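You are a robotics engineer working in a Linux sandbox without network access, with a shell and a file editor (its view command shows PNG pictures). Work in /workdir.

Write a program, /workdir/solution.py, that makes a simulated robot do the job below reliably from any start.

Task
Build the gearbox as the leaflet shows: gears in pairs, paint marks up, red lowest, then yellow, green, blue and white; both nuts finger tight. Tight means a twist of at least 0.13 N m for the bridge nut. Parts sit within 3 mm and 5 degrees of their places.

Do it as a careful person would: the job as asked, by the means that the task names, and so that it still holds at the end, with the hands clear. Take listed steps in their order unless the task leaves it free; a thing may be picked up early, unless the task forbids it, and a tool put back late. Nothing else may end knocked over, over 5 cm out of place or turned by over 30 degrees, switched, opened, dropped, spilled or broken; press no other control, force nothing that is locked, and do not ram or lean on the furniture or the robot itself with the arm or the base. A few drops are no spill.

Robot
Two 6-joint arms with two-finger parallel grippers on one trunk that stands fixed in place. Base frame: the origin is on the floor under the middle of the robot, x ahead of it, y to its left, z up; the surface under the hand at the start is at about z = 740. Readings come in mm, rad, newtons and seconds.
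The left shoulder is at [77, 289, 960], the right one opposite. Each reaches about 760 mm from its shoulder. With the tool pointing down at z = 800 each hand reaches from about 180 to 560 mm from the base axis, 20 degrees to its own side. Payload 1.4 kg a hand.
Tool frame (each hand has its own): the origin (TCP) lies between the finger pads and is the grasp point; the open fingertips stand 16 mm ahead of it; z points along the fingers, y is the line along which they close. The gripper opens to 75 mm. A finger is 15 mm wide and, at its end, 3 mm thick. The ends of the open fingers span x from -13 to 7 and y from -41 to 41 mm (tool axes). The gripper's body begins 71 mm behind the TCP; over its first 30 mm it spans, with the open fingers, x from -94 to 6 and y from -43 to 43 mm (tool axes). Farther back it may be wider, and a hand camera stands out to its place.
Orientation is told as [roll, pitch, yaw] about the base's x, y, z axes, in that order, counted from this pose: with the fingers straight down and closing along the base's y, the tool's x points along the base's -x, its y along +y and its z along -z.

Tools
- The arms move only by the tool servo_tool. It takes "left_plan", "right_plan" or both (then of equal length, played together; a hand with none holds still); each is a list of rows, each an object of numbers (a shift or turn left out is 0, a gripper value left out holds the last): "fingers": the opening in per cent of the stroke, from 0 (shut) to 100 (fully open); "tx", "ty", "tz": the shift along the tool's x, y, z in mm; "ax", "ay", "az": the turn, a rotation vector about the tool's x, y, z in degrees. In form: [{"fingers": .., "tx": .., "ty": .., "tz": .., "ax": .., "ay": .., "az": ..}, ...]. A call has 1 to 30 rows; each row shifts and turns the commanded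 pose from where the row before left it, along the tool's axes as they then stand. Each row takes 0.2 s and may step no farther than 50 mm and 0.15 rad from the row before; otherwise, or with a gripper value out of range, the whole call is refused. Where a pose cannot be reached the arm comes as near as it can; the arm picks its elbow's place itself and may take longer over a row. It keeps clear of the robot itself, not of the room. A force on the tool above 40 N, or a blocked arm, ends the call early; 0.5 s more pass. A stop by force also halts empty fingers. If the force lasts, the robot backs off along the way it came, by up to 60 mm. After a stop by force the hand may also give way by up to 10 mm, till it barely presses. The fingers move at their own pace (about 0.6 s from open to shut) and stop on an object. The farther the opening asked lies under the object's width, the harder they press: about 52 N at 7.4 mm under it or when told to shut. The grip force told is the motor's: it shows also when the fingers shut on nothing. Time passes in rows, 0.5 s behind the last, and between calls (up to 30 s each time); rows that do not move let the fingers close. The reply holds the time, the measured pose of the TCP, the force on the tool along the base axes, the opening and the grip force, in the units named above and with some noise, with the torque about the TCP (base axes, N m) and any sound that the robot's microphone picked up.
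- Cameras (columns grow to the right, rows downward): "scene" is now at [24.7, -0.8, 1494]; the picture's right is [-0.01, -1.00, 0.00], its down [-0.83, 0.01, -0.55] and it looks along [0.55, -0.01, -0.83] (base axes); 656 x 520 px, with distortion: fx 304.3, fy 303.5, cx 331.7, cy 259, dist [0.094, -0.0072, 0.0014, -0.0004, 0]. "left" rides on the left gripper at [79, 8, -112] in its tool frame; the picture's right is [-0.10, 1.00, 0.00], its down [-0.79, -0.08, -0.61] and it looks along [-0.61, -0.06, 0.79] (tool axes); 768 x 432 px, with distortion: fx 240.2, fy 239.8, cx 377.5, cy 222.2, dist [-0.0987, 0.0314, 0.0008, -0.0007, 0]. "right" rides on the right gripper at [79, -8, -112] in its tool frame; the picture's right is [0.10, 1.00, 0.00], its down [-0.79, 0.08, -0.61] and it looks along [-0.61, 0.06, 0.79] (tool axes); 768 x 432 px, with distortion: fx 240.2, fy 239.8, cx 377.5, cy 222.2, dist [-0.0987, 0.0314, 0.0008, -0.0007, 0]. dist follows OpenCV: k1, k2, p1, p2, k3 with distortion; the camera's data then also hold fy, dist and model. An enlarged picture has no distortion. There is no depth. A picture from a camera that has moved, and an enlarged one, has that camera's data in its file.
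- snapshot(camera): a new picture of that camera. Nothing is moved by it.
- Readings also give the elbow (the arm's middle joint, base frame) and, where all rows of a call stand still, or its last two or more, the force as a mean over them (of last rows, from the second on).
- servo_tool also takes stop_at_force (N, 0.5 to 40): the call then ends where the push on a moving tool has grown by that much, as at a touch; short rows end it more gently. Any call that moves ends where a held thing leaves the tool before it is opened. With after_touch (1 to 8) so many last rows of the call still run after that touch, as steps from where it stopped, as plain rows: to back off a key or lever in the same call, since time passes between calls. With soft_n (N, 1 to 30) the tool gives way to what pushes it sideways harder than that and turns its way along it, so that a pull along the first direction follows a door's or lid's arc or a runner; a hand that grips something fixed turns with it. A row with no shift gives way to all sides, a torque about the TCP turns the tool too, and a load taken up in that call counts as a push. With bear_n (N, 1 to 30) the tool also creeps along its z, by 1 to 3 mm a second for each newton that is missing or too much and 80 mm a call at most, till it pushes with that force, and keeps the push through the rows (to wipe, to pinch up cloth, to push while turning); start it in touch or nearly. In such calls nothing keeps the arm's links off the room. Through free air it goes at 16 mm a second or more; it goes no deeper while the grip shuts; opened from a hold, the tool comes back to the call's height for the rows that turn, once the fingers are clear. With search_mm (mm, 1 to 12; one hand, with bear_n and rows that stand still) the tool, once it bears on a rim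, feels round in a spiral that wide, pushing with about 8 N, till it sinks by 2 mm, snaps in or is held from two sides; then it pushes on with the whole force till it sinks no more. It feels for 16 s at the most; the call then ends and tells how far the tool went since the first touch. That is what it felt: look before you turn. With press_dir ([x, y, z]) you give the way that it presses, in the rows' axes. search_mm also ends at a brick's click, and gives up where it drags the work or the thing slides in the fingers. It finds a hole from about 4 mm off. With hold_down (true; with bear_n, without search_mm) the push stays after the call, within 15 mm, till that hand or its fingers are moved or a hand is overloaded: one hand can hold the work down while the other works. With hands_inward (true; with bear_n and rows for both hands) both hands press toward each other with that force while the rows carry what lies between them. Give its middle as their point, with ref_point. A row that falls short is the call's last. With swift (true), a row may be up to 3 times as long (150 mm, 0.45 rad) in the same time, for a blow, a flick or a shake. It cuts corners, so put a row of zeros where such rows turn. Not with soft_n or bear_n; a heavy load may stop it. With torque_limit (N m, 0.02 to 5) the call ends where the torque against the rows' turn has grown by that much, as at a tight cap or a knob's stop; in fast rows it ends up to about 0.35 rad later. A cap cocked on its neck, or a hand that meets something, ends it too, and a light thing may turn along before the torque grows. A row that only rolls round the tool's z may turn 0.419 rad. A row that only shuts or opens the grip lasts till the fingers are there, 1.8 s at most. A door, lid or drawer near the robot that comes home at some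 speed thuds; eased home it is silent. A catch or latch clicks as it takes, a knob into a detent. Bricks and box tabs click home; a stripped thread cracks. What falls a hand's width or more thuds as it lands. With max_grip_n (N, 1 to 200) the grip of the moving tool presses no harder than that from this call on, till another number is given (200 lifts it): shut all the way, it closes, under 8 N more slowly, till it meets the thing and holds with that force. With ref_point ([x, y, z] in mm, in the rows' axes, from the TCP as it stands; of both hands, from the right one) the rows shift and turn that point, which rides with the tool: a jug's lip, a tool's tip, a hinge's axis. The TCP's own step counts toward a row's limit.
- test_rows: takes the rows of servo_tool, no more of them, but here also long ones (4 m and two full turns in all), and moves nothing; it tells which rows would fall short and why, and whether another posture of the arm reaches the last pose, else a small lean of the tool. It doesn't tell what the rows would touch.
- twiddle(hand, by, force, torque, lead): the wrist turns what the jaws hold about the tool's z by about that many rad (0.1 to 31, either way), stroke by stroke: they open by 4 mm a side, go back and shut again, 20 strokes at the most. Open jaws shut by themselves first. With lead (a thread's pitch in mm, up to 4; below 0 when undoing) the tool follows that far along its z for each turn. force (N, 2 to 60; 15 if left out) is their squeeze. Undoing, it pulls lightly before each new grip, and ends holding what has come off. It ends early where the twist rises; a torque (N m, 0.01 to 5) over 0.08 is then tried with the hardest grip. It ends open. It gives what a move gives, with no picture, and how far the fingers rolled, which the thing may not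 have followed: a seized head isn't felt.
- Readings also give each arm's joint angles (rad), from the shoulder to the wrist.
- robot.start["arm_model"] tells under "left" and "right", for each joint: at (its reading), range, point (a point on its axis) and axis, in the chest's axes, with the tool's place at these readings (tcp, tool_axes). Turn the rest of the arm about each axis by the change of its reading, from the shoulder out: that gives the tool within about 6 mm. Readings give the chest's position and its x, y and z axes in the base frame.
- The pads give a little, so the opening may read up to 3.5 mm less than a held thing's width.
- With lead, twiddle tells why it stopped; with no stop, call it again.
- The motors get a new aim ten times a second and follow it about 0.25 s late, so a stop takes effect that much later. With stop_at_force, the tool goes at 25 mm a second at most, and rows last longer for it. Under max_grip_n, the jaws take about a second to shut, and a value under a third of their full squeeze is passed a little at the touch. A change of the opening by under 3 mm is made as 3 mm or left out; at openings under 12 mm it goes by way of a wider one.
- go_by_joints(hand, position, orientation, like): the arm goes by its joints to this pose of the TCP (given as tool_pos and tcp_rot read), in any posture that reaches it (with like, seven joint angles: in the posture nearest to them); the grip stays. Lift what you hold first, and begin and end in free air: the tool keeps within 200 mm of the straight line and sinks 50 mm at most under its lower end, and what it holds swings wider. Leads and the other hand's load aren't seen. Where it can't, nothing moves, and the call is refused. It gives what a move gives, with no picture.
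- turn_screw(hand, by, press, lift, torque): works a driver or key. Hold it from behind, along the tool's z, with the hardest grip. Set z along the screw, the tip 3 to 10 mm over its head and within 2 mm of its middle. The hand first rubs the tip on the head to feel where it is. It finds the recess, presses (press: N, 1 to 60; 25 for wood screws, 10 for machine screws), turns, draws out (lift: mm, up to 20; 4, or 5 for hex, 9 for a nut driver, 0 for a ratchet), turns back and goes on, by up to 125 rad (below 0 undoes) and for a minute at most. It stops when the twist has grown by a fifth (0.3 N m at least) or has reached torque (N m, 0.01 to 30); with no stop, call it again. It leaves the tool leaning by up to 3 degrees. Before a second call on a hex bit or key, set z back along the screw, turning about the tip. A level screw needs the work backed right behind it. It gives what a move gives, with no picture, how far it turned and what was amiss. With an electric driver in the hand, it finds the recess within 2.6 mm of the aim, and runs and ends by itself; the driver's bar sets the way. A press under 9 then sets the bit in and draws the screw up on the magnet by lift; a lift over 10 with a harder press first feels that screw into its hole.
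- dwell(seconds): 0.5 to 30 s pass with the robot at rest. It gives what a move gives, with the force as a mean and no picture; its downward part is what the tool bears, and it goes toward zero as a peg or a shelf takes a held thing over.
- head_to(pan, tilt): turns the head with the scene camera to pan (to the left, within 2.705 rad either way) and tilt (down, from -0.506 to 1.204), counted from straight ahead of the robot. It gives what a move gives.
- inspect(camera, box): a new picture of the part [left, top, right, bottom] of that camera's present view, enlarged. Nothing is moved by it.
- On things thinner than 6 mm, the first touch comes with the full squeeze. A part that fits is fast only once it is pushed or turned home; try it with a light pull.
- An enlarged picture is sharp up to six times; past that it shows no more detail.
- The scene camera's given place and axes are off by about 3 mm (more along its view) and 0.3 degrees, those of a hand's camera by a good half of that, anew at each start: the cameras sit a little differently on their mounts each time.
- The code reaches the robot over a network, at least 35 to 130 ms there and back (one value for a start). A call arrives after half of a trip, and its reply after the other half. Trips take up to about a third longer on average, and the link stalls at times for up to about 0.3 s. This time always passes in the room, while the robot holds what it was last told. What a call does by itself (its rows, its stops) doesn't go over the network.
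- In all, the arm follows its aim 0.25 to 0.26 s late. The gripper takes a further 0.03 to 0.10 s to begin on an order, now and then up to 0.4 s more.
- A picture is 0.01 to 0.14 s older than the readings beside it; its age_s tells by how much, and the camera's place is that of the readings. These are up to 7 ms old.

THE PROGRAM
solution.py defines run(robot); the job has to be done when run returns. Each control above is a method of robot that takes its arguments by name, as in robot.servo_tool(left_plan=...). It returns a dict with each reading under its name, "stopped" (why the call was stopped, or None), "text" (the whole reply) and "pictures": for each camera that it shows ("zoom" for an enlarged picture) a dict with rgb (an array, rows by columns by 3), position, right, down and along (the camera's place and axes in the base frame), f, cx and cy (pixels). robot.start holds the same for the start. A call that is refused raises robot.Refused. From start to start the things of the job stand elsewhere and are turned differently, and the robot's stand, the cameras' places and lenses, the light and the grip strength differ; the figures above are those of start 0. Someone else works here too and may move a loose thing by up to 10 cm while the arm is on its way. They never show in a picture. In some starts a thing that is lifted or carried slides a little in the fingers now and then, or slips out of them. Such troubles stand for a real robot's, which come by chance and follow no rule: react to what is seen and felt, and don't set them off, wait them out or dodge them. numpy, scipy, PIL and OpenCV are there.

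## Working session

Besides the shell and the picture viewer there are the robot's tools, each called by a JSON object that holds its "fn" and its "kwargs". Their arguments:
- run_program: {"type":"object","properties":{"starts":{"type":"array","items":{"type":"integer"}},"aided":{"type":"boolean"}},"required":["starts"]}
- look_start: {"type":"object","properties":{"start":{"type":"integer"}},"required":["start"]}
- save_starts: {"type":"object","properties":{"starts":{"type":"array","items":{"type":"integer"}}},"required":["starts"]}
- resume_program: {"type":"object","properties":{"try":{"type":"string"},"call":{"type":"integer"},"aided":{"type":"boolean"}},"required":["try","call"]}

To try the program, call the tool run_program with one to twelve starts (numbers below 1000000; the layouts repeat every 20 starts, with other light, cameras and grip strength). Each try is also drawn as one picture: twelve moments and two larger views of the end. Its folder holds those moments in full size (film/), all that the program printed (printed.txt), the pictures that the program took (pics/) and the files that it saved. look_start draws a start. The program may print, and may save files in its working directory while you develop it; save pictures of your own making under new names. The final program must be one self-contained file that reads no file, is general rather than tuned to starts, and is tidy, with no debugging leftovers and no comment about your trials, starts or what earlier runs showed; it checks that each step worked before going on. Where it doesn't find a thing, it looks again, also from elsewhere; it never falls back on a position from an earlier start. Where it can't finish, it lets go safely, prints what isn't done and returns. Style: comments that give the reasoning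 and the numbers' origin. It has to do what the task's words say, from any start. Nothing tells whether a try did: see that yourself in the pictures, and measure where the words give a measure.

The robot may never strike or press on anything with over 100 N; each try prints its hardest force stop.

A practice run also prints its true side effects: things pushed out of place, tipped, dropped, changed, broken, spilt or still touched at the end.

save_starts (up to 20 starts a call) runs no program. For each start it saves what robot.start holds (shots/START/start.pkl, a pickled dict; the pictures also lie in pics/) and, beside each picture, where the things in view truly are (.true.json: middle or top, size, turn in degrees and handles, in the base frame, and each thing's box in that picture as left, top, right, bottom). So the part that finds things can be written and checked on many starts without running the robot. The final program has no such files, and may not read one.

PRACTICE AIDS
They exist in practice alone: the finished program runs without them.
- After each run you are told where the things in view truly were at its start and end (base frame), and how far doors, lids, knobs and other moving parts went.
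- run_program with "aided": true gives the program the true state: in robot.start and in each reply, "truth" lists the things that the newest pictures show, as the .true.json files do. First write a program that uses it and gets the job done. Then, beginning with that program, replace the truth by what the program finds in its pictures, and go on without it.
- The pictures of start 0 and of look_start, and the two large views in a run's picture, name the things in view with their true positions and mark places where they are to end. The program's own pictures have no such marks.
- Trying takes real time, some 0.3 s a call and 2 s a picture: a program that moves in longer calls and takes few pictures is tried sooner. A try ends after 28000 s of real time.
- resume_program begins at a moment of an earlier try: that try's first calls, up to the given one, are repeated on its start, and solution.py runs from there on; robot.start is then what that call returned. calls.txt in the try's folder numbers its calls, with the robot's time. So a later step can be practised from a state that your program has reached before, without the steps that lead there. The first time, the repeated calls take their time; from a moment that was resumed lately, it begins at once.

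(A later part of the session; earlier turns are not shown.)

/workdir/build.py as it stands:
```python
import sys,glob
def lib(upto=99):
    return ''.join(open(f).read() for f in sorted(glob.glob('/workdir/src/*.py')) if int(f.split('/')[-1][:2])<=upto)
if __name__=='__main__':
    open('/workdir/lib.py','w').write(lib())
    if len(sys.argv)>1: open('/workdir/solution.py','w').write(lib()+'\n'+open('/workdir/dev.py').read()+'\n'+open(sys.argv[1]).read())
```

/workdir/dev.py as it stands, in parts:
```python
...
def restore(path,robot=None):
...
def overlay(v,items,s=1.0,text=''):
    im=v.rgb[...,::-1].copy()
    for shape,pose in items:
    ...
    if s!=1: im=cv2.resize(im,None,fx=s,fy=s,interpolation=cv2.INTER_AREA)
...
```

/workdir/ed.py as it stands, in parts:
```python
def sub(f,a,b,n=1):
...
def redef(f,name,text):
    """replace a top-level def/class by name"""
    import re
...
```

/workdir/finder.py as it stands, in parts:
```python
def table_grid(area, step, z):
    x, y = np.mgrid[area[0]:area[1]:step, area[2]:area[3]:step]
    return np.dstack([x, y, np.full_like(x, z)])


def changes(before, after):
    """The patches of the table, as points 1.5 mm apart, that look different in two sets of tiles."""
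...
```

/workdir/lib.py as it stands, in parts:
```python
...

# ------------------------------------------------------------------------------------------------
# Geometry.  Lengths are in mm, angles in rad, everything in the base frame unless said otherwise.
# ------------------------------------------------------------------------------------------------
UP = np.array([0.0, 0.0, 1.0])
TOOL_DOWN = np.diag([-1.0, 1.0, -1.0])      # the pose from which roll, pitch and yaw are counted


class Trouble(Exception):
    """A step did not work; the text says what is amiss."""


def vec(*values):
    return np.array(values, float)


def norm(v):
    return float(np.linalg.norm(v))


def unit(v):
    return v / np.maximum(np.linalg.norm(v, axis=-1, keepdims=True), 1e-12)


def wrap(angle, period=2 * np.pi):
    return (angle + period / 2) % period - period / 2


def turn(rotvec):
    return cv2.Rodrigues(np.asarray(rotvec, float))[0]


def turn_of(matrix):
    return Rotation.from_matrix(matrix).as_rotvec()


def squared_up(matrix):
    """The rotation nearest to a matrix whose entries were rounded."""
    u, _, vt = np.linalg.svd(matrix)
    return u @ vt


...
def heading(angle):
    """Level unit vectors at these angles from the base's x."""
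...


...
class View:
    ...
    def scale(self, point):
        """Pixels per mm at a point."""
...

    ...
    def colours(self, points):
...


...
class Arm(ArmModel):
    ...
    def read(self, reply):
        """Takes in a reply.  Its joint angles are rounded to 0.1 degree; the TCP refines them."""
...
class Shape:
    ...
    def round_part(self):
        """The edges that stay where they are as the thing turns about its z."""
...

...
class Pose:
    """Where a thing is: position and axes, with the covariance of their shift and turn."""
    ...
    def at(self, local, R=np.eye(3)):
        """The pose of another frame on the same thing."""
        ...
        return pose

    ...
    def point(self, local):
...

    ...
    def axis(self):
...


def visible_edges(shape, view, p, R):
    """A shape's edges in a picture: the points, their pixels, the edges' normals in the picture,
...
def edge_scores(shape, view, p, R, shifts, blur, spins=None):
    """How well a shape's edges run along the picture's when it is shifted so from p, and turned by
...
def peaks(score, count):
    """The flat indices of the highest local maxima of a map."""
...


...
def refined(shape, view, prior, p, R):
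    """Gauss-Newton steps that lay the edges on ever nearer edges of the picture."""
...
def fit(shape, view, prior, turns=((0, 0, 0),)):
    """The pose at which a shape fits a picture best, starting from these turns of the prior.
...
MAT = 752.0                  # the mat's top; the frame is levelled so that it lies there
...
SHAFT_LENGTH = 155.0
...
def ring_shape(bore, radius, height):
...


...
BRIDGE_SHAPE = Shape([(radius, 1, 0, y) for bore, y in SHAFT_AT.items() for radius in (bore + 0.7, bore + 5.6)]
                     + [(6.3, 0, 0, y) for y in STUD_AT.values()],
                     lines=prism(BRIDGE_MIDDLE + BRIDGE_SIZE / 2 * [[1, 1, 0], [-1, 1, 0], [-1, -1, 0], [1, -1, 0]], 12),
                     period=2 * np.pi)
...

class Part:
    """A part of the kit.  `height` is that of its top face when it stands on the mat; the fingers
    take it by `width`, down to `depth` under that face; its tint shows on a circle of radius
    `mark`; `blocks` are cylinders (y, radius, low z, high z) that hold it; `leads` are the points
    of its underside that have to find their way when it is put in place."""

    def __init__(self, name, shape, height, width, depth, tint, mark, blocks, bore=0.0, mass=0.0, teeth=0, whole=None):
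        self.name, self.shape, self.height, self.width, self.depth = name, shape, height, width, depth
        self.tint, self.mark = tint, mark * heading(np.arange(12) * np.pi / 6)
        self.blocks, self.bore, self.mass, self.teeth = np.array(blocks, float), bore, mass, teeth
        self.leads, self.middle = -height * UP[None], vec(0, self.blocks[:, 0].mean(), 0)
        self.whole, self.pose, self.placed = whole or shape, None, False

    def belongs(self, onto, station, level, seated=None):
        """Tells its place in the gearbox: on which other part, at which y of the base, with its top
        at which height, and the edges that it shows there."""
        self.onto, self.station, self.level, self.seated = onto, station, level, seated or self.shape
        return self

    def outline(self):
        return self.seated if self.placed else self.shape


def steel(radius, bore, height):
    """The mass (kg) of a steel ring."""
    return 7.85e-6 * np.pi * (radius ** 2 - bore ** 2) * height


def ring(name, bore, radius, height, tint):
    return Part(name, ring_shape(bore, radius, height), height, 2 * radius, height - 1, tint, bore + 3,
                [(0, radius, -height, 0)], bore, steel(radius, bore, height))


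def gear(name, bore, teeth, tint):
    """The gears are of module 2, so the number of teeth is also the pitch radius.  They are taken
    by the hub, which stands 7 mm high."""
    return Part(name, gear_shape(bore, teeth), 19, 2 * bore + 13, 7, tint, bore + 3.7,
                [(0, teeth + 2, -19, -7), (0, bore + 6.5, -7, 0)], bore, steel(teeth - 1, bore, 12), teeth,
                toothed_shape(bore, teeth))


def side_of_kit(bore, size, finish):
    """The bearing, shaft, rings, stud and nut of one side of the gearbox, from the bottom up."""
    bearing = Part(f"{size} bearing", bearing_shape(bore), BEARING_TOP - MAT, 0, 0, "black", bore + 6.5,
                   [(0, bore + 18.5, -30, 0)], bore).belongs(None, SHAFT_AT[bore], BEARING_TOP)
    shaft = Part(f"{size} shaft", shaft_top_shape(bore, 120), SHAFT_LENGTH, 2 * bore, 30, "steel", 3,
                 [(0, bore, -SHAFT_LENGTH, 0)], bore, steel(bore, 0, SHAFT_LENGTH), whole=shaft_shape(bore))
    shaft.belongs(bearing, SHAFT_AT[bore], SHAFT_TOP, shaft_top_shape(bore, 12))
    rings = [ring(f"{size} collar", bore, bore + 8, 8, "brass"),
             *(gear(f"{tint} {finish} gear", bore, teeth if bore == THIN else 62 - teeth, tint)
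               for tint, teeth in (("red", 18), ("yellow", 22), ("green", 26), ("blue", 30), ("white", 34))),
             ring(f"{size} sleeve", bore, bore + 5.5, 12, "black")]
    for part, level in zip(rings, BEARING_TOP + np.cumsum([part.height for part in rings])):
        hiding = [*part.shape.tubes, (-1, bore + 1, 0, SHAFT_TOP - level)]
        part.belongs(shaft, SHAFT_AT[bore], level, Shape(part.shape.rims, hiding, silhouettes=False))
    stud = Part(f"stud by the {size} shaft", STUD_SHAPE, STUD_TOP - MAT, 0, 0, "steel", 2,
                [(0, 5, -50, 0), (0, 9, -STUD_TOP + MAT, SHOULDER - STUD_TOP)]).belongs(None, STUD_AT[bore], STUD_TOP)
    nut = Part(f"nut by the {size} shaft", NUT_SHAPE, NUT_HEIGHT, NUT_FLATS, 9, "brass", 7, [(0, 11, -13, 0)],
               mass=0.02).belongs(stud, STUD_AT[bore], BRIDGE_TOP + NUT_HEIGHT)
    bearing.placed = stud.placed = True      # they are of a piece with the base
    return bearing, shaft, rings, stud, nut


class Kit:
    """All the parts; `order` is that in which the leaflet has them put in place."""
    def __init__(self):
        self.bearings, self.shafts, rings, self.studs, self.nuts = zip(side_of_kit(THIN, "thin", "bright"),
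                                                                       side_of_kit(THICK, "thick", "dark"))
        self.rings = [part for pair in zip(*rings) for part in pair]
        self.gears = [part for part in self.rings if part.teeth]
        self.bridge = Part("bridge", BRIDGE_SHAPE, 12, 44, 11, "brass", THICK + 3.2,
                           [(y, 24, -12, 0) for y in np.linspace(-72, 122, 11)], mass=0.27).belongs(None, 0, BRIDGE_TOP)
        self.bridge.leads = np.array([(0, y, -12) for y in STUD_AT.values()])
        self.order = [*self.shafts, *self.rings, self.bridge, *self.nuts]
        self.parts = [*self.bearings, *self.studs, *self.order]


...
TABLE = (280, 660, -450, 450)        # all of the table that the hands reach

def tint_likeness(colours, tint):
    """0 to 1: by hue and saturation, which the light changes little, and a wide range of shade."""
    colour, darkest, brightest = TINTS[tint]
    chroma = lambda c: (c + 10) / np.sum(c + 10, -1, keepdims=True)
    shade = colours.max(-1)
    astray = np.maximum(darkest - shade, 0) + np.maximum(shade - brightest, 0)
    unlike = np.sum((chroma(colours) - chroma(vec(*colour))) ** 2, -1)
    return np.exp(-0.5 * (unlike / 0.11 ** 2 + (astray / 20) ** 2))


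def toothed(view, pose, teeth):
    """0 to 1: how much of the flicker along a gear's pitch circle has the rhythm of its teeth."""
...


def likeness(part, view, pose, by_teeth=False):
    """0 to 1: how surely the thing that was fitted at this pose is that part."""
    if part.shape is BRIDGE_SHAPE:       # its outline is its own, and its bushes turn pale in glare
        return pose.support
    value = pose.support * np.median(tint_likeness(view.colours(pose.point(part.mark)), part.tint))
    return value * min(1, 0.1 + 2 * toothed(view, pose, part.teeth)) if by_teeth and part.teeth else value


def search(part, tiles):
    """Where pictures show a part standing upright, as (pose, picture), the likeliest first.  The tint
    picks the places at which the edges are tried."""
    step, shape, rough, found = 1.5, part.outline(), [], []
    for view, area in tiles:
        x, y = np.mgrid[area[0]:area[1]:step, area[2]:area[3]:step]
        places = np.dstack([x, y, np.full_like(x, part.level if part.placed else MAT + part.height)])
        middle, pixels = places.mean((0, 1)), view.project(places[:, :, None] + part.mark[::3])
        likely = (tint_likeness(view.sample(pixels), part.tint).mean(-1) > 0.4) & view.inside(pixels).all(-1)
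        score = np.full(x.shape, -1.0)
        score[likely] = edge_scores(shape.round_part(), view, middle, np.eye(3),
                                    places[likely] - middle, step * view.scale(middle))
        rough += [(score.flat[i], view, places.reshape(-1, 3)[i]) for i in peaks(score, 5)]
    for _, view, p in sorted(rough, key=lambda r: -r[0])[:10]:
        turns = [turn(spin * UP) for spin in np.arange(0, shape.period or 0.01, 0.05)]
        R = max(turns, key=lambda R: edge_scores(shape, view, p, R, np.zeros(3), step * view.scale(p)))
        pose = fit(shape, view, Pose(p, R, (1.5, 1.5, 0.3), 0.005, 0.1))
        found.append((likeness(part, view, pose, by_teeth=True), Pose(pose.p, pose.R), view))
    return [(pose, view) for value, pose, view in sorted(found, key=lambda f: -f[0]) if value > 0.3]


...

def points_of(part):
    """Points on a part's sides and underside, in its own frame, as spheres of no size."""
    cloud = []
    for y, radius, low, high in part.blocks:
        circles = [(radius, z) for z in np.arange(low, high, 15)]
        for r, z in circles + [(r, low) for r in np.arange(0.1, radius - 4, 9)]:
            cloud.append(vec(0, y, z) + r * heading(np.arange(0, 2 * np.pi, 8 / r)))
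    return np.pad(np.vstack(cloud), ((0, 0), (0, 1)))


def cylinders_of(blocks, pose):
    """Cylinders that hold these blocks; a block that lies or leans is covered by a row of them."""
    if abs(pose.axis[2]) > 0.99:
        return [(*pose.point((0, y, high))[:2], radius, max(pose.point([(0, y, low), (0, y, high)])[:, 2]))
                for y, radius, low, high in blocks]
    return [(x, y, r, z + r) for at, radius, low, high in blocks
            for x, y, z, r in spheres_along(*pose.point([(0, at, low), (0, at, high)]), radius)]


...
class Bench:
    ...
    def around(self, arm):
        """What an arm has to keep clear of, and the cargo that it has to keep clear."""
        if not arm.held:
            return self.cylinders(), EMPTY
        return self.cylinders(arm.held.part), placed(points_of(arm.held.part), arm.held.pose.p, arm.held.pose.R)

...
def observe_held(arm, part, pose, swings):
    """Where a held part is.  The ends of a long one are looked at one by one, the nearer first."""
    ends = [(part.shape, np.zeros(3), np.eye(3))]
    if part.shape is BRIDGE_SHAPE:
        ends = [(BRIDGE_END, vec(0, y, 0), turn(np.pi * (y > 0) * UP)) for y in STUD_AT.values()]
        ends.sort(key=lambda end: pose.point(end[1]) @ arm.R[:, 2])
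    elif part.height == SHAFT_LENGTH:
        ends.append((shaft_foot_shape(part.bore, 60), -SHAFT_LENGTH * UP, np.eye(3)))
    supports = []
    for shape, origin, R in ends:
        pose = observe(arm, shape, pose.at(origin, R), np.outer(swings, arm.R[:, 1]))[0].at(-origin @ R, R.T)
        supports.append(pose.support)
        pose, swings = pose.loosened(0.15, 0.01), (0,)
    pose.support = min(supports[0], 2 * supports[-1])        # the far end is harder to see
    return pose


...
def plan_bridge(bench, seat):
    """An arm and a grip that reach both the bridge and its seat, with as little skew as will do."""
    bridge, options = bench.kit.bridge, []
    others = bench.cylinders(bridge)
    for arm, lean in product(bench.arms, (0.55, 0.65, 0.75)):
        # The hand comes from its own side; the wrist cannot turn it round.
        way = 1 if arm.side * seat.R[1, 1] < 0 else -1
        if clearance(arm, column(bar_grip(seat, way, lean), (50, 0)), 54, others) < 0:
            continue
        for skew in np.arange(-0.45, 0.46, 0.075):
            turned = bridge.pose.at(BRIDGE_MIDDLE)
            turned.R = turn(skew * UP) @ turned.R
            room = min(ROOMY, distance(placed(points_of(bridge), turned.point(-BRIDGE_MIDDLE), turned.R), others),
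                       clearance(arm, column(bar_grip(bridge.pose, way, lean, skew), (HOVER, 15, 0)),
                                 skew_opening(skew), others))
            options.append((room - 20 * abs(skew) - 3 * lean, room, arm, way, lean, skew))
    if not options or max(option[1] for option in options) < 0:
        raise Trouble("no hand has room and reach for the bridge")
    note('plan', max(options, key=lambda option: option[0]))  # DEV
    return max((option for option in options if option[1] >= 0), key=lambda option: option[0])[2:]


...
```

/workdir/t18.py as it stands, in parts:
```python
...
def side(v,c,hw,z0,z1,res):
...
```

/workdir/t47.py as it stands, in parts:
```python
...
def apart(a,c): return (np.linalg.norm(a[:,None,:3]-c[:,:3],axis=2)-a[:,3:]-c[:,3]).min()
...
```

```bash
cd /workdir; for f in runs/0[23]*/log.txt runs/040*/log.txt; do if grep -q TROUBLE $f; then echo "## $f"; grep -B5 TROUBLE $f | grep -v checkpoint | cut -c1-170 | head -14; fi; done 2>/dev/null | tail -120; cat stats.py
```

```text
## runs/020_start4/log.txt
  obs 52 0.51 [476.91 -56.13 808.2 ] d [-2.83 -2.1  -1.17] [ 0.05  0.15 -0.  ] t 314
seated [-2.83 -2.1  -1.17]
== yellow bright gear 49.040143421
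plan left 4.9 lean 0.45 yaws [-0.44 -0.11]
  obs 53 0.11 [367.68 143.55 771.86] d [-10.61  -3.37  -0.64] [0.02 0.07 0.  ] t 324
TROUBLE the yellow bright gear is not where it was
--
  obs 69 0.61 [489.46 -54.7  912.41] d [4.27 1.68 0.  ] [-0.27  0.37  0.  ] t 406
  obs 70 0.56 [485.15 -56.96 972.91] d [-0.01  0.    0.03] [ 0.28 -0.14 11.75] t 406
held yellow dark gear [ 0.01 -0.01 -0.03] [ 0.01  0.3  -0.  ] gap 34.2
line_up 0.5 at 30
   lower err [ 0.27  0.31 17.43] rot [ 0.84 -1.4   0.04] F [6.6 5.2 4.7] gap 34.2
TROUBLE the yellow dark gear does not go onto its shaft
## runs/029_start24/log.txt
  obs 41 0.53 [489.45 -67.76 938.11] d [-2.94 -1.07 -2.42] [ -0.09   0.75 -57.03] t 240
held large collar [ 0.41 -0.06 -0.73] [-0.52  0.09  0.04] gap 36.5
line_up 2.2 at 12
   lower err [-4.17 -1.34 16.92] rot [ 0.32 -0.11  0.01] F [6.2 3.5 7. ] gap 36.5
vantage [ 10. -20.  10.]
TROUBLE the right hand finds no free way
## runs/029_start27/log.txt
seated [-0.23  0.12 -0.17]
== blue bright gear 78
plan left 7.0 lean 0.45 yaws [-0.32 -0.1 ]
  obs 73 0.11 [497.39 166.57 771.91] d [12.59  4.33  0.7 ] [0.   0.04 0.  ] t 460
TROUBLE the blue bright gear is not where it was
--
stroke 120 [0.05 0.13 0.12] 16.0 None
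  obs 176 0.76 [ 475.93 -127.1   923.83] d [ 0.06 -0.07 -0.07] [ -0.13  -0.05 -98.89] t 1347
nut [-0.6  -1.82 -2.17] [ -0.13  -0.05 -98.89]
stroke 11 [-0.02 -0.02 -0.11] 16.0 stopped in row 3 (right hand): the torque grew by the amount asked; the commanded pose is now the measured one
  obs 177 0.79 [ 475.96 -127.79  923.7 ] d [ 0.03 -0.69 -0.08] [  -0.13   -0.05 -110.05] t 1352
TROUBLE the fingers did not get hold of the second nut
## runs/029_start29/log.txt
== red bright gear 44
plan left 2.8 lean 0.35 yaws [-0.15 -0.88]
  obs 43 0.63 [493.02 240.34 770.07] d [-1.21  0.45 -1.06] [ 0.04  0.23 -0.  ] t 246
   at err [0.43 0.94 0.87] rot [-0.01 -0.06  0.11] F [-1.3  0.   0.9] gap 45.7
TROUBLE the fingers did not get hold of the red bright gear
--
stroke 120 [0.   0.07 0.12] 15.8 None
  obs 162 0.83 [ 475.87 -128.55  929.59] d [ 0.46  0.13 -0.11] [ 0.18  0.26 21.23] t 1156
nut [-0.91 -0.22  3.59] [ 0.18  0.26 21.23]
stroke 121 [ 0.02 -0.05  0.09] 15.8 None
  obs 163 0.86 [ 475.82 -128.62  929.27] d [-0.05 -0.07  0.18] [ -0.18   0.18 -99.35] t 1171
TROUBLE the fingers did not get hold of the second nut
--
== second nut 126
## runs/039_start1/log.txt
   at err [-0.34  0.51 -0.55] rot [ 0.17 -0.09  0.05] F [1.4 0.8 2.1] gap 46.1
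  obs 90 0.41 [396.55 253.16 795.59] d [-0.18 -0.69  0.32] [-0.05  0.65 -0.24] t 823
  obs 91 0.42 [398.95 252.96 794.14] d [ 2.12 -0.88 -1.22] [ 0.09  0.15 -0.25] t 823
held white bright gear [-1.47 -0.61  2.05] [ 0.11 -0.61 -0.05] gap 29.0
vantage [10. 20. 20.]
TROUBLE the left arm was stopped: stopped in row 10 (left hand): the held thing left the tool; the commanded pose is now the measured one [(array([443.21, 156.63, 965.17]
--
there 0.58 0.49 0.01 0.62 0.79 0.79 0.51 0.57 gone ['white bright gear']
found white bright gear None
found white bright gear None
found white bright gear None
found white bright gear None
TROUBLE the white bright gear is not to be found [(array([273.21, 458.12, 999.64]), 75.1), (array([ 273.67, -451.47, 1000.28]), 75.1)] None
--
## runs/039_start2/log.txt
   like red dark gear 0.48
   at err [0.89 0.14 0.08] rot [-0.    0.05  0.08] F [ 0.4 -0.3  2.4] gap 51.5
  obs 52 0.63 [ 378.77 -228.21  795.32] d [ 0.26 -1.28  0.36] [-0.17  0.2  -0.11] t 466
held red dark gear [ 0.03 -1.3  -0.3 ] [ 0.21  0.05 -0.08] gap 34.1
vantage [20. 50. 20.]
TROUBLE the right arm was stopped: stopped in row 7 (right hand): the held thing left the tool; the commanded pose is now the measured one [(array([273.53, 442.41, 997.17
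--
   like yellow bright gear 0.56
   at err [-0.72 -0.07  0.43] rot [-0.07  0.14 -0.15] F [ 0.3 -0.7  2.1] gap 45.8
  obs 60 0.51 [379.28 148.63 793.47] d [0.32 0.93 0.12] [-0.02  0.06  0.08] t 554
held yellow bright gear [ 0.26  1.01 -0.13] [ 0.04  0.13 -0.02] gap 28.9
vantage [10.  0. 10.]
TROUBLE the left arm was stopped: stopped in row 5 (left hand): the held thing left the tool; the commanded pose is now the measured one [(array([377.  , 146.35, 887.26])
## runs/040_start41/log.txt
   like blue dark gear 0.59
   at err [0.02 0.33 0.57] rot [-0.17  0.02 -0.32] F [1.4 0.9 1.7] gap 50.9
  obs 85 0.66 [ 391.86 -346.86  794.11] d [ 0.12 -0.04 -0.18] [0.06 0.33 0.32] t 782
held blue dark gear [ 0.07 -0.02  0.27] [-0.01 -0.09  0.  ] gap 33.8
vantage [10. 30. 20.]
TROUBLE the right arm was stopped: stopped in row 6 (right hand): the held thing left the tool; the commanded pose is now the measured one [(array([ 265.36,  455.11, 1003
## runs/040_start47/log.txt
  obs 114 0.47 [ 574.6  -132.53  787.56] d [ 1.35 -0.41 -0.75] [ -0.3    0.47 -11.74] t 994
  obs 115 0.50 [614.96  63.46 786.33] d [-0.33  0.17 -0.01] [ -0.25   0.48 168.35] t 994
  obs 116 0.78 [ 575.9  -127.6   787.64] d [ 2.64  4.5  -0.86] [ -0.53   0.86 -11.58] t 994
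  obs 117 0.80 [616.18  68.37 786.14] d [0.14 0.06 0.63] [  1.14   0.43 168.38] t 994
held bridge [-3.17 -0.32  4.  ] [-0.82 -0.2  -0.56] gap 43.7
TROUBLE the camera cannot see past the bridge [(array([ 265.37,  453.2 , 1000.72]), 40.1), (array([593.71, -40.72, 792.93]), 43.7)] [596.73 -59.3  763.64]
## runs/040_start48/log.txt
plan left 6.4 lean 0.45 yaws [-0.15 -0.13]
  obs 41 0.20 [500.66 242.02 771.21] d [6.91 5.18 0.23] [-0.03 -0.   -0.  ] t 410
   like red bright gear 0.01
  obs 42 0.12 [500.27 229.03 771.34] d [ 6.52 -7.81  0.35] [-0.05  0.02 -0.  ] t 413
   like red bright gear 0.00
TROUBLE the red bright gear is not to be seen where it should be [(array([488.87, 236.7 , 829.26]), 45.6), (array([ 266.07, -448.64,  997.96]), 48.3)] [493.75 236.84 770.
## runs/040_start51/log.txt
   like thin collar 0.62
   at err [ 0.51  0.04 -0.18] rot [0.12 0.07 0.09] F [0.4 0.1 2.2] gap 49.3
  obs 37 0.64 [361.03  70.82 783.4 ] d [0.01 0.29 0.48] [0.22 0.56 0.14] t 342
held thin collar [ 0.14  0.17 -0.45] [ 0.22  0.33 -0.07] gap 31.6
vantage [ 0.  0. 10.]
TROUBLE the left arm was stopped: stopped in row 5 (left hand): the held thing left the tool; the commanded pose is now the measured one [(array([387.89,  57.74, 874.12])
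import sys,glob,re,collections
for d in sorted(sum((glob.glob(f'runs/{a}*') for a in sys.argv[1:]),[])):
    try: L=open(d+'/log.txt').read().split('\n')
    except FileNotFoundError: continue
    like=collections.defaultdict(list);step=''
    ev=[];lu=[];lw=0
    for i,l in enumerate(L):
        if l.startswith('=='): step=l.split()[1]
        if l.startswith('   like'):
            n=' '.join(l.split()[1:-1]);k=[w for w in('stud','nut','gear','collar','sleeve','bridge','bearing','shaft') if w in n][0]
            like[k+('*' if L[i+1].startswith('seated') else '')].append(float(l.split()[-1]))
        if l.startswith('TROUBLE'): ev.append(f'T{step}:'+('slip' if 'left the tool' in l else l[8:60]))
        if l.startswith('there') and not l.endswith('[]') and step!='0': ev.append(f'gone{step}:'+l[l.index('gone')+5:])
        if l.startswith('line_up'): lu.append(step)
        if l.startswith('   feel'): ev.append('feel'+step)
        if l.startswith('held'):
            v=[float(x) for x in re.findall(r'-?\d+\.?\d*',l[l.index('['):l.index('gap')])]
            if max(map(abs,v[:3]))>3 or max(map(abs,v[3:]))>3: ev.append(f'slid{step}:{v}')
    rep={s:c for s,c in collections.Counter(lu).items() if c>1}
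    print(d[5:],'min like',' '.join(f'{k}:{min(v):.2f}' for k,v in like.items() if min(v)<0.4),'| retries',rep,'| strokes',sum(l.startswith('stroke') for l in L),'|',' '.join(ev[:9]))
```

```bash
cd /workdir; for f in runs/040*/log.txt; do echo "## $f"; sed -n '/^== 16/,/^== 17/p' $f | grep -E "^(plan|vantage|studs|line_up|height|seated|held)" | sed 's/<[^>]*>//' | cut -c1-110 | awk '/^held/{next} {printf "%s; ", $0} END{print ""}'; done; cat e27.py; cat e26.py
```

```text
## runs/040_start41/log.txt
plan (np.float64(-2.9218557956866746), 6.828144204313325, .Arm object at 0x7fadd95c0690>, 1, 0.75, np.float64(; vantage [-30.  60.  10.]; studs apart 199.1867158369882; line_up 0.2 at 38; height [26.32 25.52]; vantage [-30.  60.  10.]; studs apart 198.06691455976713; line_up 0.6 at 35; height [20.9  20.65]; height [-1.69 -1.9 ]; seated [ 0.3  -0.72 -1.27] [-0.1  -0.    0.29]; 
## runs/040_start42/log.txt
plan (np.float64(2.2499999999999964), 12.0, .Arm object at 0x7fe771ced400>, -1, 0.75, np.float64(0.37500000000; vantage [-30. -70.  10.]; studs apart 199.97536601535913; line_up 0.7 at 37; height [21.85 22.34]; height [0.42 0.57]; seated [-0.04  0.91 -1.04] [-0.4   0.04  0.16]; 
## runs/040_start47/log.txt
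plan (np.float64(5.25), 12.0, .Arm object at 0x7f05b9900690>, 1, 0.75, np.float64(-0.22499999999999998)); plan (np.float64(8.25), 12.0, .Arm object at 0x7f05b9900690>, 1, 0.75, np.float64(-0.07499999999999996)); vantage [-40.  70.  10.]; studs apart 201.12207201911042; line_up 0.8 at 32; height [19.51 19.42]; height [-0.8  -0.14]; seated [-0.17 -0.54 -0.73] [-0.05  0.05  0.3 ]; 
## runs/040_start48/log.txt
plan (np.float64(4.312937027815), 11.062937027815, .Arm object at 0x7f684d0b0690>, 1, 0.75, np.float64(-0.2249; vantage [-40.  60.  20.]; studs apart 200.47312194330172; line_up 0.5 at 37; height [11.08 13.04]; height [-1.57 -1.13]; seated [ 0.33 -0.3  -0.28] [-0.14  0.03 -0.1 ]; 
## runs/040_start49/log.txt
plan (np.float64(6.75), 12.0, .Arm object at 0x7fdaf63d8690>, 1, 0.75, np.float64(-0.14999999999999997)); vantage [-30.  70.  10.]; studs apart 201.22453103439898; line_up 0.2 at 37; height [26.56 26.56]; vantage [-30.  70.  10.]; studs apart 202.11420847634855; line_up 0.4 at 34; height [26.39 26.3 ]; vantage [-30.  70.  10.]; studs apart 201.82353672166826; line_up 0.6 at 38; height [19.   19.41]; height [-0.96 -0.36]; seated [-0.66 -0.11 -0.11] [0.03 0.07 0.22]; 
## runs/040_start51/log.txt
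plan (np.float64(5.25), 12.0, .Arm object at 0x7fc51ee98690>, 1, 0.75, np.float64(-0.22499999999999998)); vantage [-20.  70.   0.]; studs apart 200.74986252284896; line_up 0.5 at 38; height [18.54 18.45]; height [-0.53 -0.49]; seated [ 0.18 -0.22 -0.25] [0.05 0.08 0.06]; 
def run(robot):
    b=resume(robot,'/workdir/runs/041_start42/messy.pkl');out={}
    for name,p in (('nut by the thick shaft',(425,328)),('nut by the thin shaft',(545,320)),('red bright gear',(490,250)),('yellow bright gear',(477,128)),('thin collar',(421,53)),('green bright gear',(568,164)),
                   ('yellow dark gear',(556,-347)),('white dark gear',(486,-272)),('thick collar',(501,-161)),('red dark gear',(432,-169)),('thick shaft',(502,-329))):
        p=vec(*p,MAT+12)
        try: arm=overlook(b,p)
        except Trouble as t: print(name,t);continue
        r=100 if name=='thick shaft' else 70 if 'gear' in name else 35
        out[name]=(p,arm.look(halo(p,r)),arm.look(),arm.R)
        b.park(arm)
    save('over',out)
def resume(robot,path):
    b=restore(path,robot)
    for a in b.arms: a.read(robot.start)
    return b
def drop(b,part,where,yaw,lean,roll=0.0):
    """dev: takes a part and lets it fall with the hand turned so"""
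    arm,Rp,R=plan(b,part,part.pose.p,(HOVER,0))
    if part is b.kit.bridge: return
    pick(b,arm,part,upright_grip(part,Rp),lift=45)
    R=tool_axes(arm.bearing_of(where)+yaw,lean)@turn(vec(0,0,roll))
    b.travel(arm,where,R)
    arm.held=None;arm.posture.load=0.0;part.pose=None
    arm.play([{'fingers':100.0},{'tz':-10.0},{'tz':-20.0}]);arm.command=arm.command[0]-30*arm.command[1][:,2],arm.command[1];arm.goal=arm.p,arm.R
    arm.go(arm.p+30*UP)
    b.park(arm)
def run(robot):
    b=resume(robot,'/workdir/runs/040_start42/cp268.pkl');K=b.kit
    N={p.name:p for p in K.parts};rng=np.random.default_rng(1)
    todo=[('nut by the thin shaft',(520,320,870),1.2),('nut by the thick shaft',(420,330,870),1.3),('white bright gear',(400,260,885),1.4),('red bright gear',(500,250,880),1.4),
          ('yellow bright gear',(440,150,880),1.3),('thin collar',(400,70,880),1.3),('green bright gear',(540,170,880),1.0),('thin sleeve',(390,200,880),1.4),
          ('yellow dark gear',(500,-340,900),1.45),('blue dark gear',(420,-340,890),1.45),('white dark gear',(480,-250,880),0.7),('thick collar',(400,-230,880),1.3),('red dark gear',(420,-170,900),0.5),('thick shaft',(540,-300,960),0.9)]
    for k,(name,where,lean) in enumerate(todo):
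        try:
            if not N[name].pose: continue
            drop(b,N[name],vec(*where),rng.uniform(-.2,.2),lean)
        except Trouble as t:
            print(name,str(t)[:60])
            for a in b.arms: withdraw(b,a)
        tiles=scene_tiles(robot,2,3)
        truth=robot.snapshot(camera='scene')['truth']
        save('mess%d'%k,(b,tiles,truth))
        for p in K.order:
            if p.pose and not p.placed and not (setattr(b,'dev',[]) or b.still_there(p,scene_tiles(robot,1,2) if False else [t for t in tiles if t[1][0]<=p.pose.p[0]<t[1][1]])): p.pose=None;print('disturbed',p.name)
    checkpoint(b,'messy')
```

```bash
cd /workdir; rm -rf src_v3; cp -r src src_v3; cat > /tmp/e1.py <<'EOF'
import sys; sys.path.insert(0,'/workdir')
from ed import *
redef('45','Part','''
class Part:
    """A part of the kit.  `height` is that of its top face when it stands on the mat; the fingers
    take it by `width`, down to `depth` under that face; its tint shows on a circle of radius
    `mark`; `blocks` are cylinders (y, radius, low z, high z) that hold it; `leads` are the points
    of its underside that have to find their way when it is put in place.  `shape` has the edges
    that show from above, `whole` those that show from any side."""

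    def __init__(self, kind, name, shape, height, width, depth, tint, mark, blocks,
                 bore=0.0, mass=0.0, teeth=0, whole=None):
        self.kind, self.name, self.shape, self.whole = kind, name, shape, whole or shape
        self.height, self.width, self.depth = height, width, depth
        self.tint, self.mark = tint, mark * heading(np.arange(12) * np.pi / 6)
        self.blocks, self.bore, self.mass, self.teeth = np.array(blocks, float), bore, mass, teeth
        self.leads, self.middle = -height * UP[None], vec(0, self.blocks[:, 0].mean(), 0)
        self.centre = self.middle - height / 2 * UP
        self.pose, self.last_seen, self.placed = None, None, False

    def belongs(self, onto, station, level, seated=None):
        """Tells its place in the gearbox: on which other part, at which y of the base, with its top
        at which height, and the edges that it shows there."""
        self.onto, self.station, self.level, self.seated = onto, station, level, seated or self.shape
        return self

    def stands(self):
        """Whether it stands upright on the mat, as far as a picture can tell."""
        return self.pose.axis[2] > np.cos(0.05) and abs(self.pose.p[2] - MAT - self.height) < 4

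    def overturned(self):
        return self.pose is not None and self.pose.axis[2] < np.cos(1.0)

    def outline(self):
        return self.seated if self.placed else self.whole if self.overturned() else self.shape

    def forget(self):
        """Has it looked for anew."""
        if self.pose:
            self.last_seen, self.pose = self.pose.point(self.centre), None
''')
sub('45','return Part(name, ring_shape(bore, radius, height), height, 2 * radius, height - 1, tint, bore + 3,\n                [(0, radius, -height, 0)], bore, steel(radius, bore, height))',
 'return Part("ring", name, ring_shape(bore, radius, height), height, 2 * radius, height - 1, tint, bore + 3,\n                [(0, radius, -height, 0)], bore, steel(radius, bore, height))')
sub('45','return Part(name, gear_shape','return Part("gear", name, gear_shape')
sub('45','Part(f"{size} bearing"','Part("bearing", f"{size} bearing"')
sub('45','Part(f"{size} shaft"','Part("shaft", f"{size} shaft"')
sub('45','Part(f"stud by','Part("stud", f"stud by')
sub('45','Part(f"nut by','Part("nut", f"nut by')
sub('45','Part("bridge", BRIDGE','Part("bridge", "bridge", BRIDGE')
sub('45','if part.teeth]','if part.kind == "gear"]')
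redef('50','likeness','''
def likeness(part, view, pose, by_teeth=False):
    """0 to 1: how surely the thing that was fitted at this pose is that part."""
    # The bridge's outline is its own, and its bushes turn pale in glare.
    if part.kind == "bridge" or pose.axis @ unit(view.pos - pose.p) < 0.2:
        return pose.support
    # A shaft that passes through the part may hide half of its marks.
    value = pose.support * np.percentile(tint_likeness(view.colours(pose.point(part.mark)), part.tint), 67)
    return value * min(1, 0.1 + 2 * toothed(view, pose, part.teeth)) if by_teeth and part.teeth else value
''')
sub('50','''        x, y = np.mgrid[area[0]:area[1]:step, area[2]:area[3]:step]
        places = np.dstack([x, y, np.full_like(x, part.level if part.placed else MAT + part.height)])
''','''        places = table_grid(area, step, part.level if part.placed else MAT + part.height)
''')
sub('50','np.full(x.shape, -1.0)','np.full(likely.shape, -1.0)')
sub('50','def tint_likeness','''def table_grid(area, step, z):
    x, y = np.mgrid[area[0]:area[1]:step, area[2]:area[3]:step]
    return np.dstack([x, y, np.full_like(x, z)])


def tint_likeness''')
redef('55','points_of','''
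def points_of(blocks):
    """Points on the sides and faces of these blocks, as spheres of no size."""
    cloud = []
    for y, radius, low, high in blocks:
        sides = product([radius], np.linspace(low, high, int((high - low) / 15) + 2))
        for r, z in (*sides, *product(np.arange(0.1, radius - 4, 9), (low, high))):
            cloud.append(vec(0, y, z) + r * heading(np.arange(0, 2 * np.pi, 8 / r)))
    return np.pad(np.vstack(cloud), ((0, 0), (0, 1)))
''')
redef('55','cylinders_of','''
def cylinders_of(blocks, pose):
    """Cylinders that hold these blocks; blocks that lie or lean are covered by many thin ones."""
    if abs(pose.axis[2]) > 0.99:
        return [(*pose.point((0, y, high))[:2], radius, max(pose.point([(0, y, low), (0, y, high)])[:, 2]))
                for y, radius, low, high in blocks]
    return [(x, y, 2, z + 1) for x, y, z in pose.point(points_of(blocks)[:, :3])]
''')
sub('60','points_of(arm.held.part)','points_of(arm.held.part.blocks)')
sub('65','points_of(part)','points_of(part.blocks)')
sub('70','points_of(bridge)','points_of(bridge.blocks)')
sub('65','if part.shape is BRIDGE_SHAPE:','if part.kind == "bridge":')
sub('65','elif part.height == SHAFT_LENGTH:','elif part.kind == "shaft":')
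open('/workdir/src/52_fallen.py','w').write('''

# ------------------------------------------------------------------------------------------------
# Finding a part that has fallen, and may lie any way.
# ------------------------------------------------------------------------------------------------
# For each kind of part: the steps in place and turn that its edges cannot slip through, and how far
# from upright it may lie.  Rings and shafts are alike at both ends, and the long bridge lands flat.
LYING = {"shaft": (3.0, 0.09, np.pi / 2), "ring": (1.5, 0.22, np.pi / 2), "gear": (1.5, 0.22, np.pi),
         "nut": (1.5, 0.22, np.pi), "bridge": (3.0, 0.1, 0.2)}


def changes(before, after):
    """The areas of the table that look different in two sets of tiles from the same place."""
    grid = table_grid(TABLE, 1.5, MAT + 12)
    differs = np.zeros(grid.shape, np.float32)
    for (old, (x0, x1, y0, y1)), (new, _) in zip(before, after):
        within = np.all((grid[..., :2] >= (x0, y0)) & (grid[..., :2] < (x1, y1)), -1)
        differs[within] = new.colours(grid[within]) - old.colours(grid[within])
    # Smoothed so, the pictures' grain stays under 6 grey levels, and a part gives 20 and more.
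    differs = cv2.GaussianBlur(np.abs(cv2.GaussianBlur(differs, (0, 0), 1)).max(2), (0, 0), 4)
    count, labels = cv2.connectedComponents(np.uint8(differs > 14))
    patches = [grid[labels == label] for label in range(1, count)]
    return [area_round(patch, 6) for patch in patches if len(patch) > 20]


def area_round(points, margin):
    (x0, y0, _), (x1, y1, _) = np.min(points, 0) - margin, np.max(points, 0) + margin
    return x0, x1, y0, y1


def middle_of(area):
    return vec(np.mean(area[:2]), np.mean(area[2:]), MAT + 12)


def leanings(step, most):
    """Turns that lean the upright every way by up to `most`, about `step` apart."""
    rounds = [(tilt, int(2 * np.pi * np.sin(tilt) / step) + 1) for tilt in np.linspace(0, most, round(most / step) + 1)]
    return [turn(tilt * axis) for tilt, count in rounds for axis in heading(2 * np.pi * np.arange(count) / count)]


def tinted(part, view, p, R):
    """0 to 1: how well the colours at these places suit the part's top; a gear's underside is bare."""
    if part.kind == "bridge" or part.kind == "gear" and R[:, 2] @ (view.pos - p.reshape(-1, 3)[0]) < 0:
        return 0.7
    return tint_likeness(view.colours(p[..., None, :] + part.mark[::3] @ R.T), part.tint).mean(-1)


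def resting_poses(part, view, area, count):
    """The poses of a coarse grid, with the part's lowest point on the mat, that suit a picture best."""
    step, spacing, most = LYING[part.kind]
    shape = part.whole.round_part() if part.kind == "gear" else part.whole
    body, patch = points_of(part.blocks)[:, :3] - part.centre, table_grid(area, step, MAT + 12).reshape(-1, 3)
    rays, poses, scores = patch - view.pos, [], []
    for lean, spin in product(leanings(spacing, most), np.arange(0, shape.period or spacing, spacing)):
        R, facing = lean @ turn(spin * UP), abs(lean[:, 2] @ unit(rays.mean(0)))
        # Seen edge-on a gear fits any line, and seen end-on a shaft fits any ring.
        if not (part.kind == "gear" and facing < 0.45 or part.kind == "shaft" and facing > 0.8):
            places = view.pos + rays * (MAT - (body @ R[2]).min() - view.pos[2]) / rays[:, 2:] - R @ part.centre
            middle = places.mean(0)
            score = (edge_scores(shape, view, middle, R, places - middle, step * view.scale(patch.mean(0)))
                     * (0.3 + tinted(part, view, places, R)))
            for best in peaks(score.reshape(table_grid(area, step, 0).shape[:2]), 3):
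                poses.append((score[best], places[best], R))
    return [pose[1:] for pose in sorted(poses, key=lambda pose: -pose[0])[:count]]


def shaken(shape, view, p, R, reach, angle):
    """The best of many poses within so much of a shift and a turn from p, R: its score, p and R."""
    shifts, spins = np.random.default_rng(0).uniform(-1, 1, (2, 1500, 3)) * vec(reach, angle)[:, None, None]
    score = edge_scores(shape, view, p, R, shifts, max(0.6 * reach * view.scale(p), 1), spins)
    best, pivot = score.argmax(), visible_edges(shape, view, p, R)[0].mean(0)
    return score[best], pivot + shifts[best] + turn(spins[best]) @ (p - pivot), turn(spins[best]) @ R


def search_fallen(part, view, area):
    """Where a picture shows a part in an area of the table: the likeliest poses, as (likeness, pose)."""
    (step, spacing, _), shape, found = LYING[part.kind], part.whole, []
    rough = [shaken(shape, view, p, R, step, 0.7 * spacing) for p, R in resting_poses(part, view, area, 120)]
    for _, p, R in sorted(rough, key=lambda r: -r[0] * (0.3 + tinted(part, view, *r[1:])))[:12]:
        _, p, R = shaken(shape, view, p, R, 0.6 * step, 0.3 * spacing)
        prior, ray = Pose(p + R @ part.centre, R, 0.7, 0.08, 0.05), unit(p - view.pos)
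        prior.cov[:3, :3] += np.outer(ray, ray) * 8 ** 2     # it may rest on something else
        pose = prior = prior.at(-part.centre)
        for _ in range(2):
            pose = refined(shape, view, prior, pose.p, pose.R)
        # Teeth fit many things by chance, so the circles count by themselves; and a part rather lies
        # low than stands on end.
        rounds = fit(shape.round_part(), view, Pose(pose.p, pose.R, 0.3)).support
        found.append((np.sqrt(pose.support * rounds * tinted(part, view, pose.p, pose.R))
                      * np.exp(-max(pose.point(part.centre)[2] - MAT - 15, 0) / 150), pose))
    return found
''')
EOF
python3 /tmp/e1.py; sed -i 's/    rays, poses, scores = patch - view.pos, \[\], \[\]/    rays, poses = patch - view.pos, []/' src/52_fallen.py; python3 build.py
cat > t46.py <<'EOF'
exec(open('off.py').read())
O=restore('runs/042_start42/over.pkl');K=Kit();N={p.name:p for p in K.parts};ims=[]
for name,(p,view,_,_) in O.items():
    part=N[name];t0=time.process_time()
    area=area_round([p+[5,3,0]],(60 if name=='thick shaft' else 45 if part.teeth else 25))
    res=sorted(search_fallen(part,view,area),key=lambda r:-r[0])
    print(name,'%.1fs'%(time.process_time()-t0),' | '.join('%.2f %.2f %s %.0f'%(v,pose.support,np.round(pose.point(part.centre)).astype(int),np.degrees(np.arccos(pose.axis[2]))) for v,pose in res[:4]))
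    ims.append(overlay(view,[(part.whole,res[0][1])],0.6))
grid(ims,4)
EOF
python3 t46.py
```

```text
nut by the thick shaft 21.5s 0.43 0.53 [429 327 764] 110 | 0.42 0.54 [428 327 767] 107 | 0.40 0.50 [428 327 768] 108 | 0.38 0.48 [428 327 768] 107
nut by the thin shaft 18.5s 0.70 0.76 [546 323 757] 3 | 0.70 0.76 [546 323 757] 3 | 0.70 0.79 [545 323 758] 1 | 0.69 0.79 [545 323 758] 1
red bright gear 6.4s 0.70 0.86 [489 250 765] 179 | 0.70 0.83 [488 250 765] 179 | 0.70 0.85 [489 249 765] 179 | 0.69 0.83 [488 249 765] 178
yellow bright gear 6.9s 0.44 0.64 [478 129 772] 31 | 0.44 0.63 [478 129 773] 32 | 0.44 0.64 [478 129 772] 31 | 0.43 0.64 [477 129 773] 32
thin collar 4.1s 0.67 0.69 [423  53 756] 1 | 0.67 0.69 [423  53 756] 1 | 0.66 0.69 [423  53 756] 1 | 0.66 0.68 [423  53 756] 1
green bright gear 6.9s 0.68 0.85 [567 166 762] 0 | 0.67 0.84 [567 166 762] 0 | 0.67 0.85 [567 166 762] 1 | 0.67 0.85 [567 166 762] 0
yellow dark gear 6.8s 0.60 0.56 [ 557 -346  762] 0 | 0.51 0.48 [ 556 -346  764] 2 | 0.43 0.38 [ 555 -346  767] 3 | 0.30 0.24 [ 553 -346  771] 5
white dark gear 6.2s 0.68 0.77 [ 488 -271  773] 25 | 0.68 0.78 [ 488 -271  773] 26 | 0.67 0.78 [ 488 -271  773] 26 | 0.67 0.76 [ 489 -271  772] 25
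thick collar 3.7s 0.72 0.72 [ 503 -160  759] 9 | 0.71 0.72 [ 503 -160  758] 9 | 0.70 0.71 [ 503 -160  758] 9 | 0.70 0.70 [ 503 -160  758] 9
red dark gear 6.6s 0.66 0.77 [ 434 -168  765] 4 | 0.65 0.77 [ 434 -168  765] 3 | 0.64 0.76 [ 434 -168  766] 3 | 0.33 0.33 [ 435 -168  765] 167
thick shaft 14.0s 0.25 0.28 [ 501 -320  779] 78 | 0.23 0.23 [ 500 -318  768] 86 | 0.23 0.24 [ 502 -319  760] 92 | 0.22 0.23 [ 501 -320  766] 87
```

```bash
cd /workdir; cat > t48.py <<'EOF'
exec(open('off.py').read())
O=restore('runs/042_start42/over.pkl');K=Kit();N={p.name:p for p in K.parts};ims=[]
name='thick shaft';p,view,_,_=O[name];part=N[name]
area=area_round([p+[5,3,0]],60)
rp=resting_poses(part,view,area,120)
rough=[shaken(part.whole,view,p,R,3,0.063) for p,R in rp]
for k in np.argsort([-r[0]*(0.3+tinted(part,view,*r[1:])) for r in rough])[:14]:
    s,p,R=rough[k];print(k,'%.2f %.2f'%(s,tinted(part,view,p,R)),p+R@part.centre,R[:,2])
res=sorted(search_fallen(part,view,area),key=lambda r:-r[0])
for v,pose in res[:6]: print('%.2f %.2f'%(v,pose.support),pose.point(part.centre),pose.axis,tinted(part,view,pose.p,pose.R))
grid([overlay(view,[(part.whole,r[1])],1) for r in res[:2]],2)
EOF
python3 t48.py
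```

```text
23 0.57 0.97 [ 500.42 -318.38  761.62] [-0.95 -0.3  -0.03]
24 0.55 0.98 [ 480.66 -339.29  820.04] [0.55 0.02 0.83]
47 0.55 0.99 [ 489.58 -320.56  800.13] [-0.82 -0.19  0.55]
83 0.55 0.97 [ 499.61 -319.32  767.07] [-0.96 -0.27  0.07]
32 0.54 0.98 [ 498.95 -317.88  768.9 ] [-0.95 -0.29  0.05]
4 0.58 0.90 [ 475.99 -325.23  820.03] [0.54 0.19 0.82]
70 0.53 0.99 [ 488.91 -320.85  801.36] [-0.82 -0.2   0.54]
88 0.52 0.99 [ 492.13 -321.99  793.05] [-0.84 -0.19  0.5 ]
54 0.52 1.00 [ 496.13 -318.24  799.74] [-0.88 -0.28  0.39]
66 0.53 0.97 [ 486.03 -340.94  814.73] [ 0.63 -0.03  0.78]
92 0.52 0.98 [ 501.45 -319.65  778.54] [0.94 0.29 0.19]
55 0.53 0.97 [ 498.31 -319.59  776.28] [-0.95 -0.29  0.14]
31 0.52 1.00 [ 500.01 -324.58  775.74] [0.98 0.17 0.13]
100 0.51 0.99 [ 497.81 -317.97  793.19] [-0.91 -0.26  0.33]
0.25 0.28 [ 501.48 -320.42  779.33] [0.93 0.29 0.21] 0.9863248447191697
0.23 0.23 [ 500.08 -318.48  767.54] [-0.95 -0.31  0.06] 0.9717775354525834
0.23 0.24 [ 501.99 -319.33  759.51] [-0.95 -0.32 -0.03] 0.9415578105977573
0.22 0.23 [ 500.62 -320.    766.14] [-0.96 -0.28  0.05] 0.9689050702130525
0.22 0.34 [ 475.56 -324.91  819.6 ] [0.54 0.17 0.82] 0.8620711407558238
0.18 0.21 [ 490.59 -321.1   791.77] [-0.83 -0.21  0.52] 0.9932318659075764
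```

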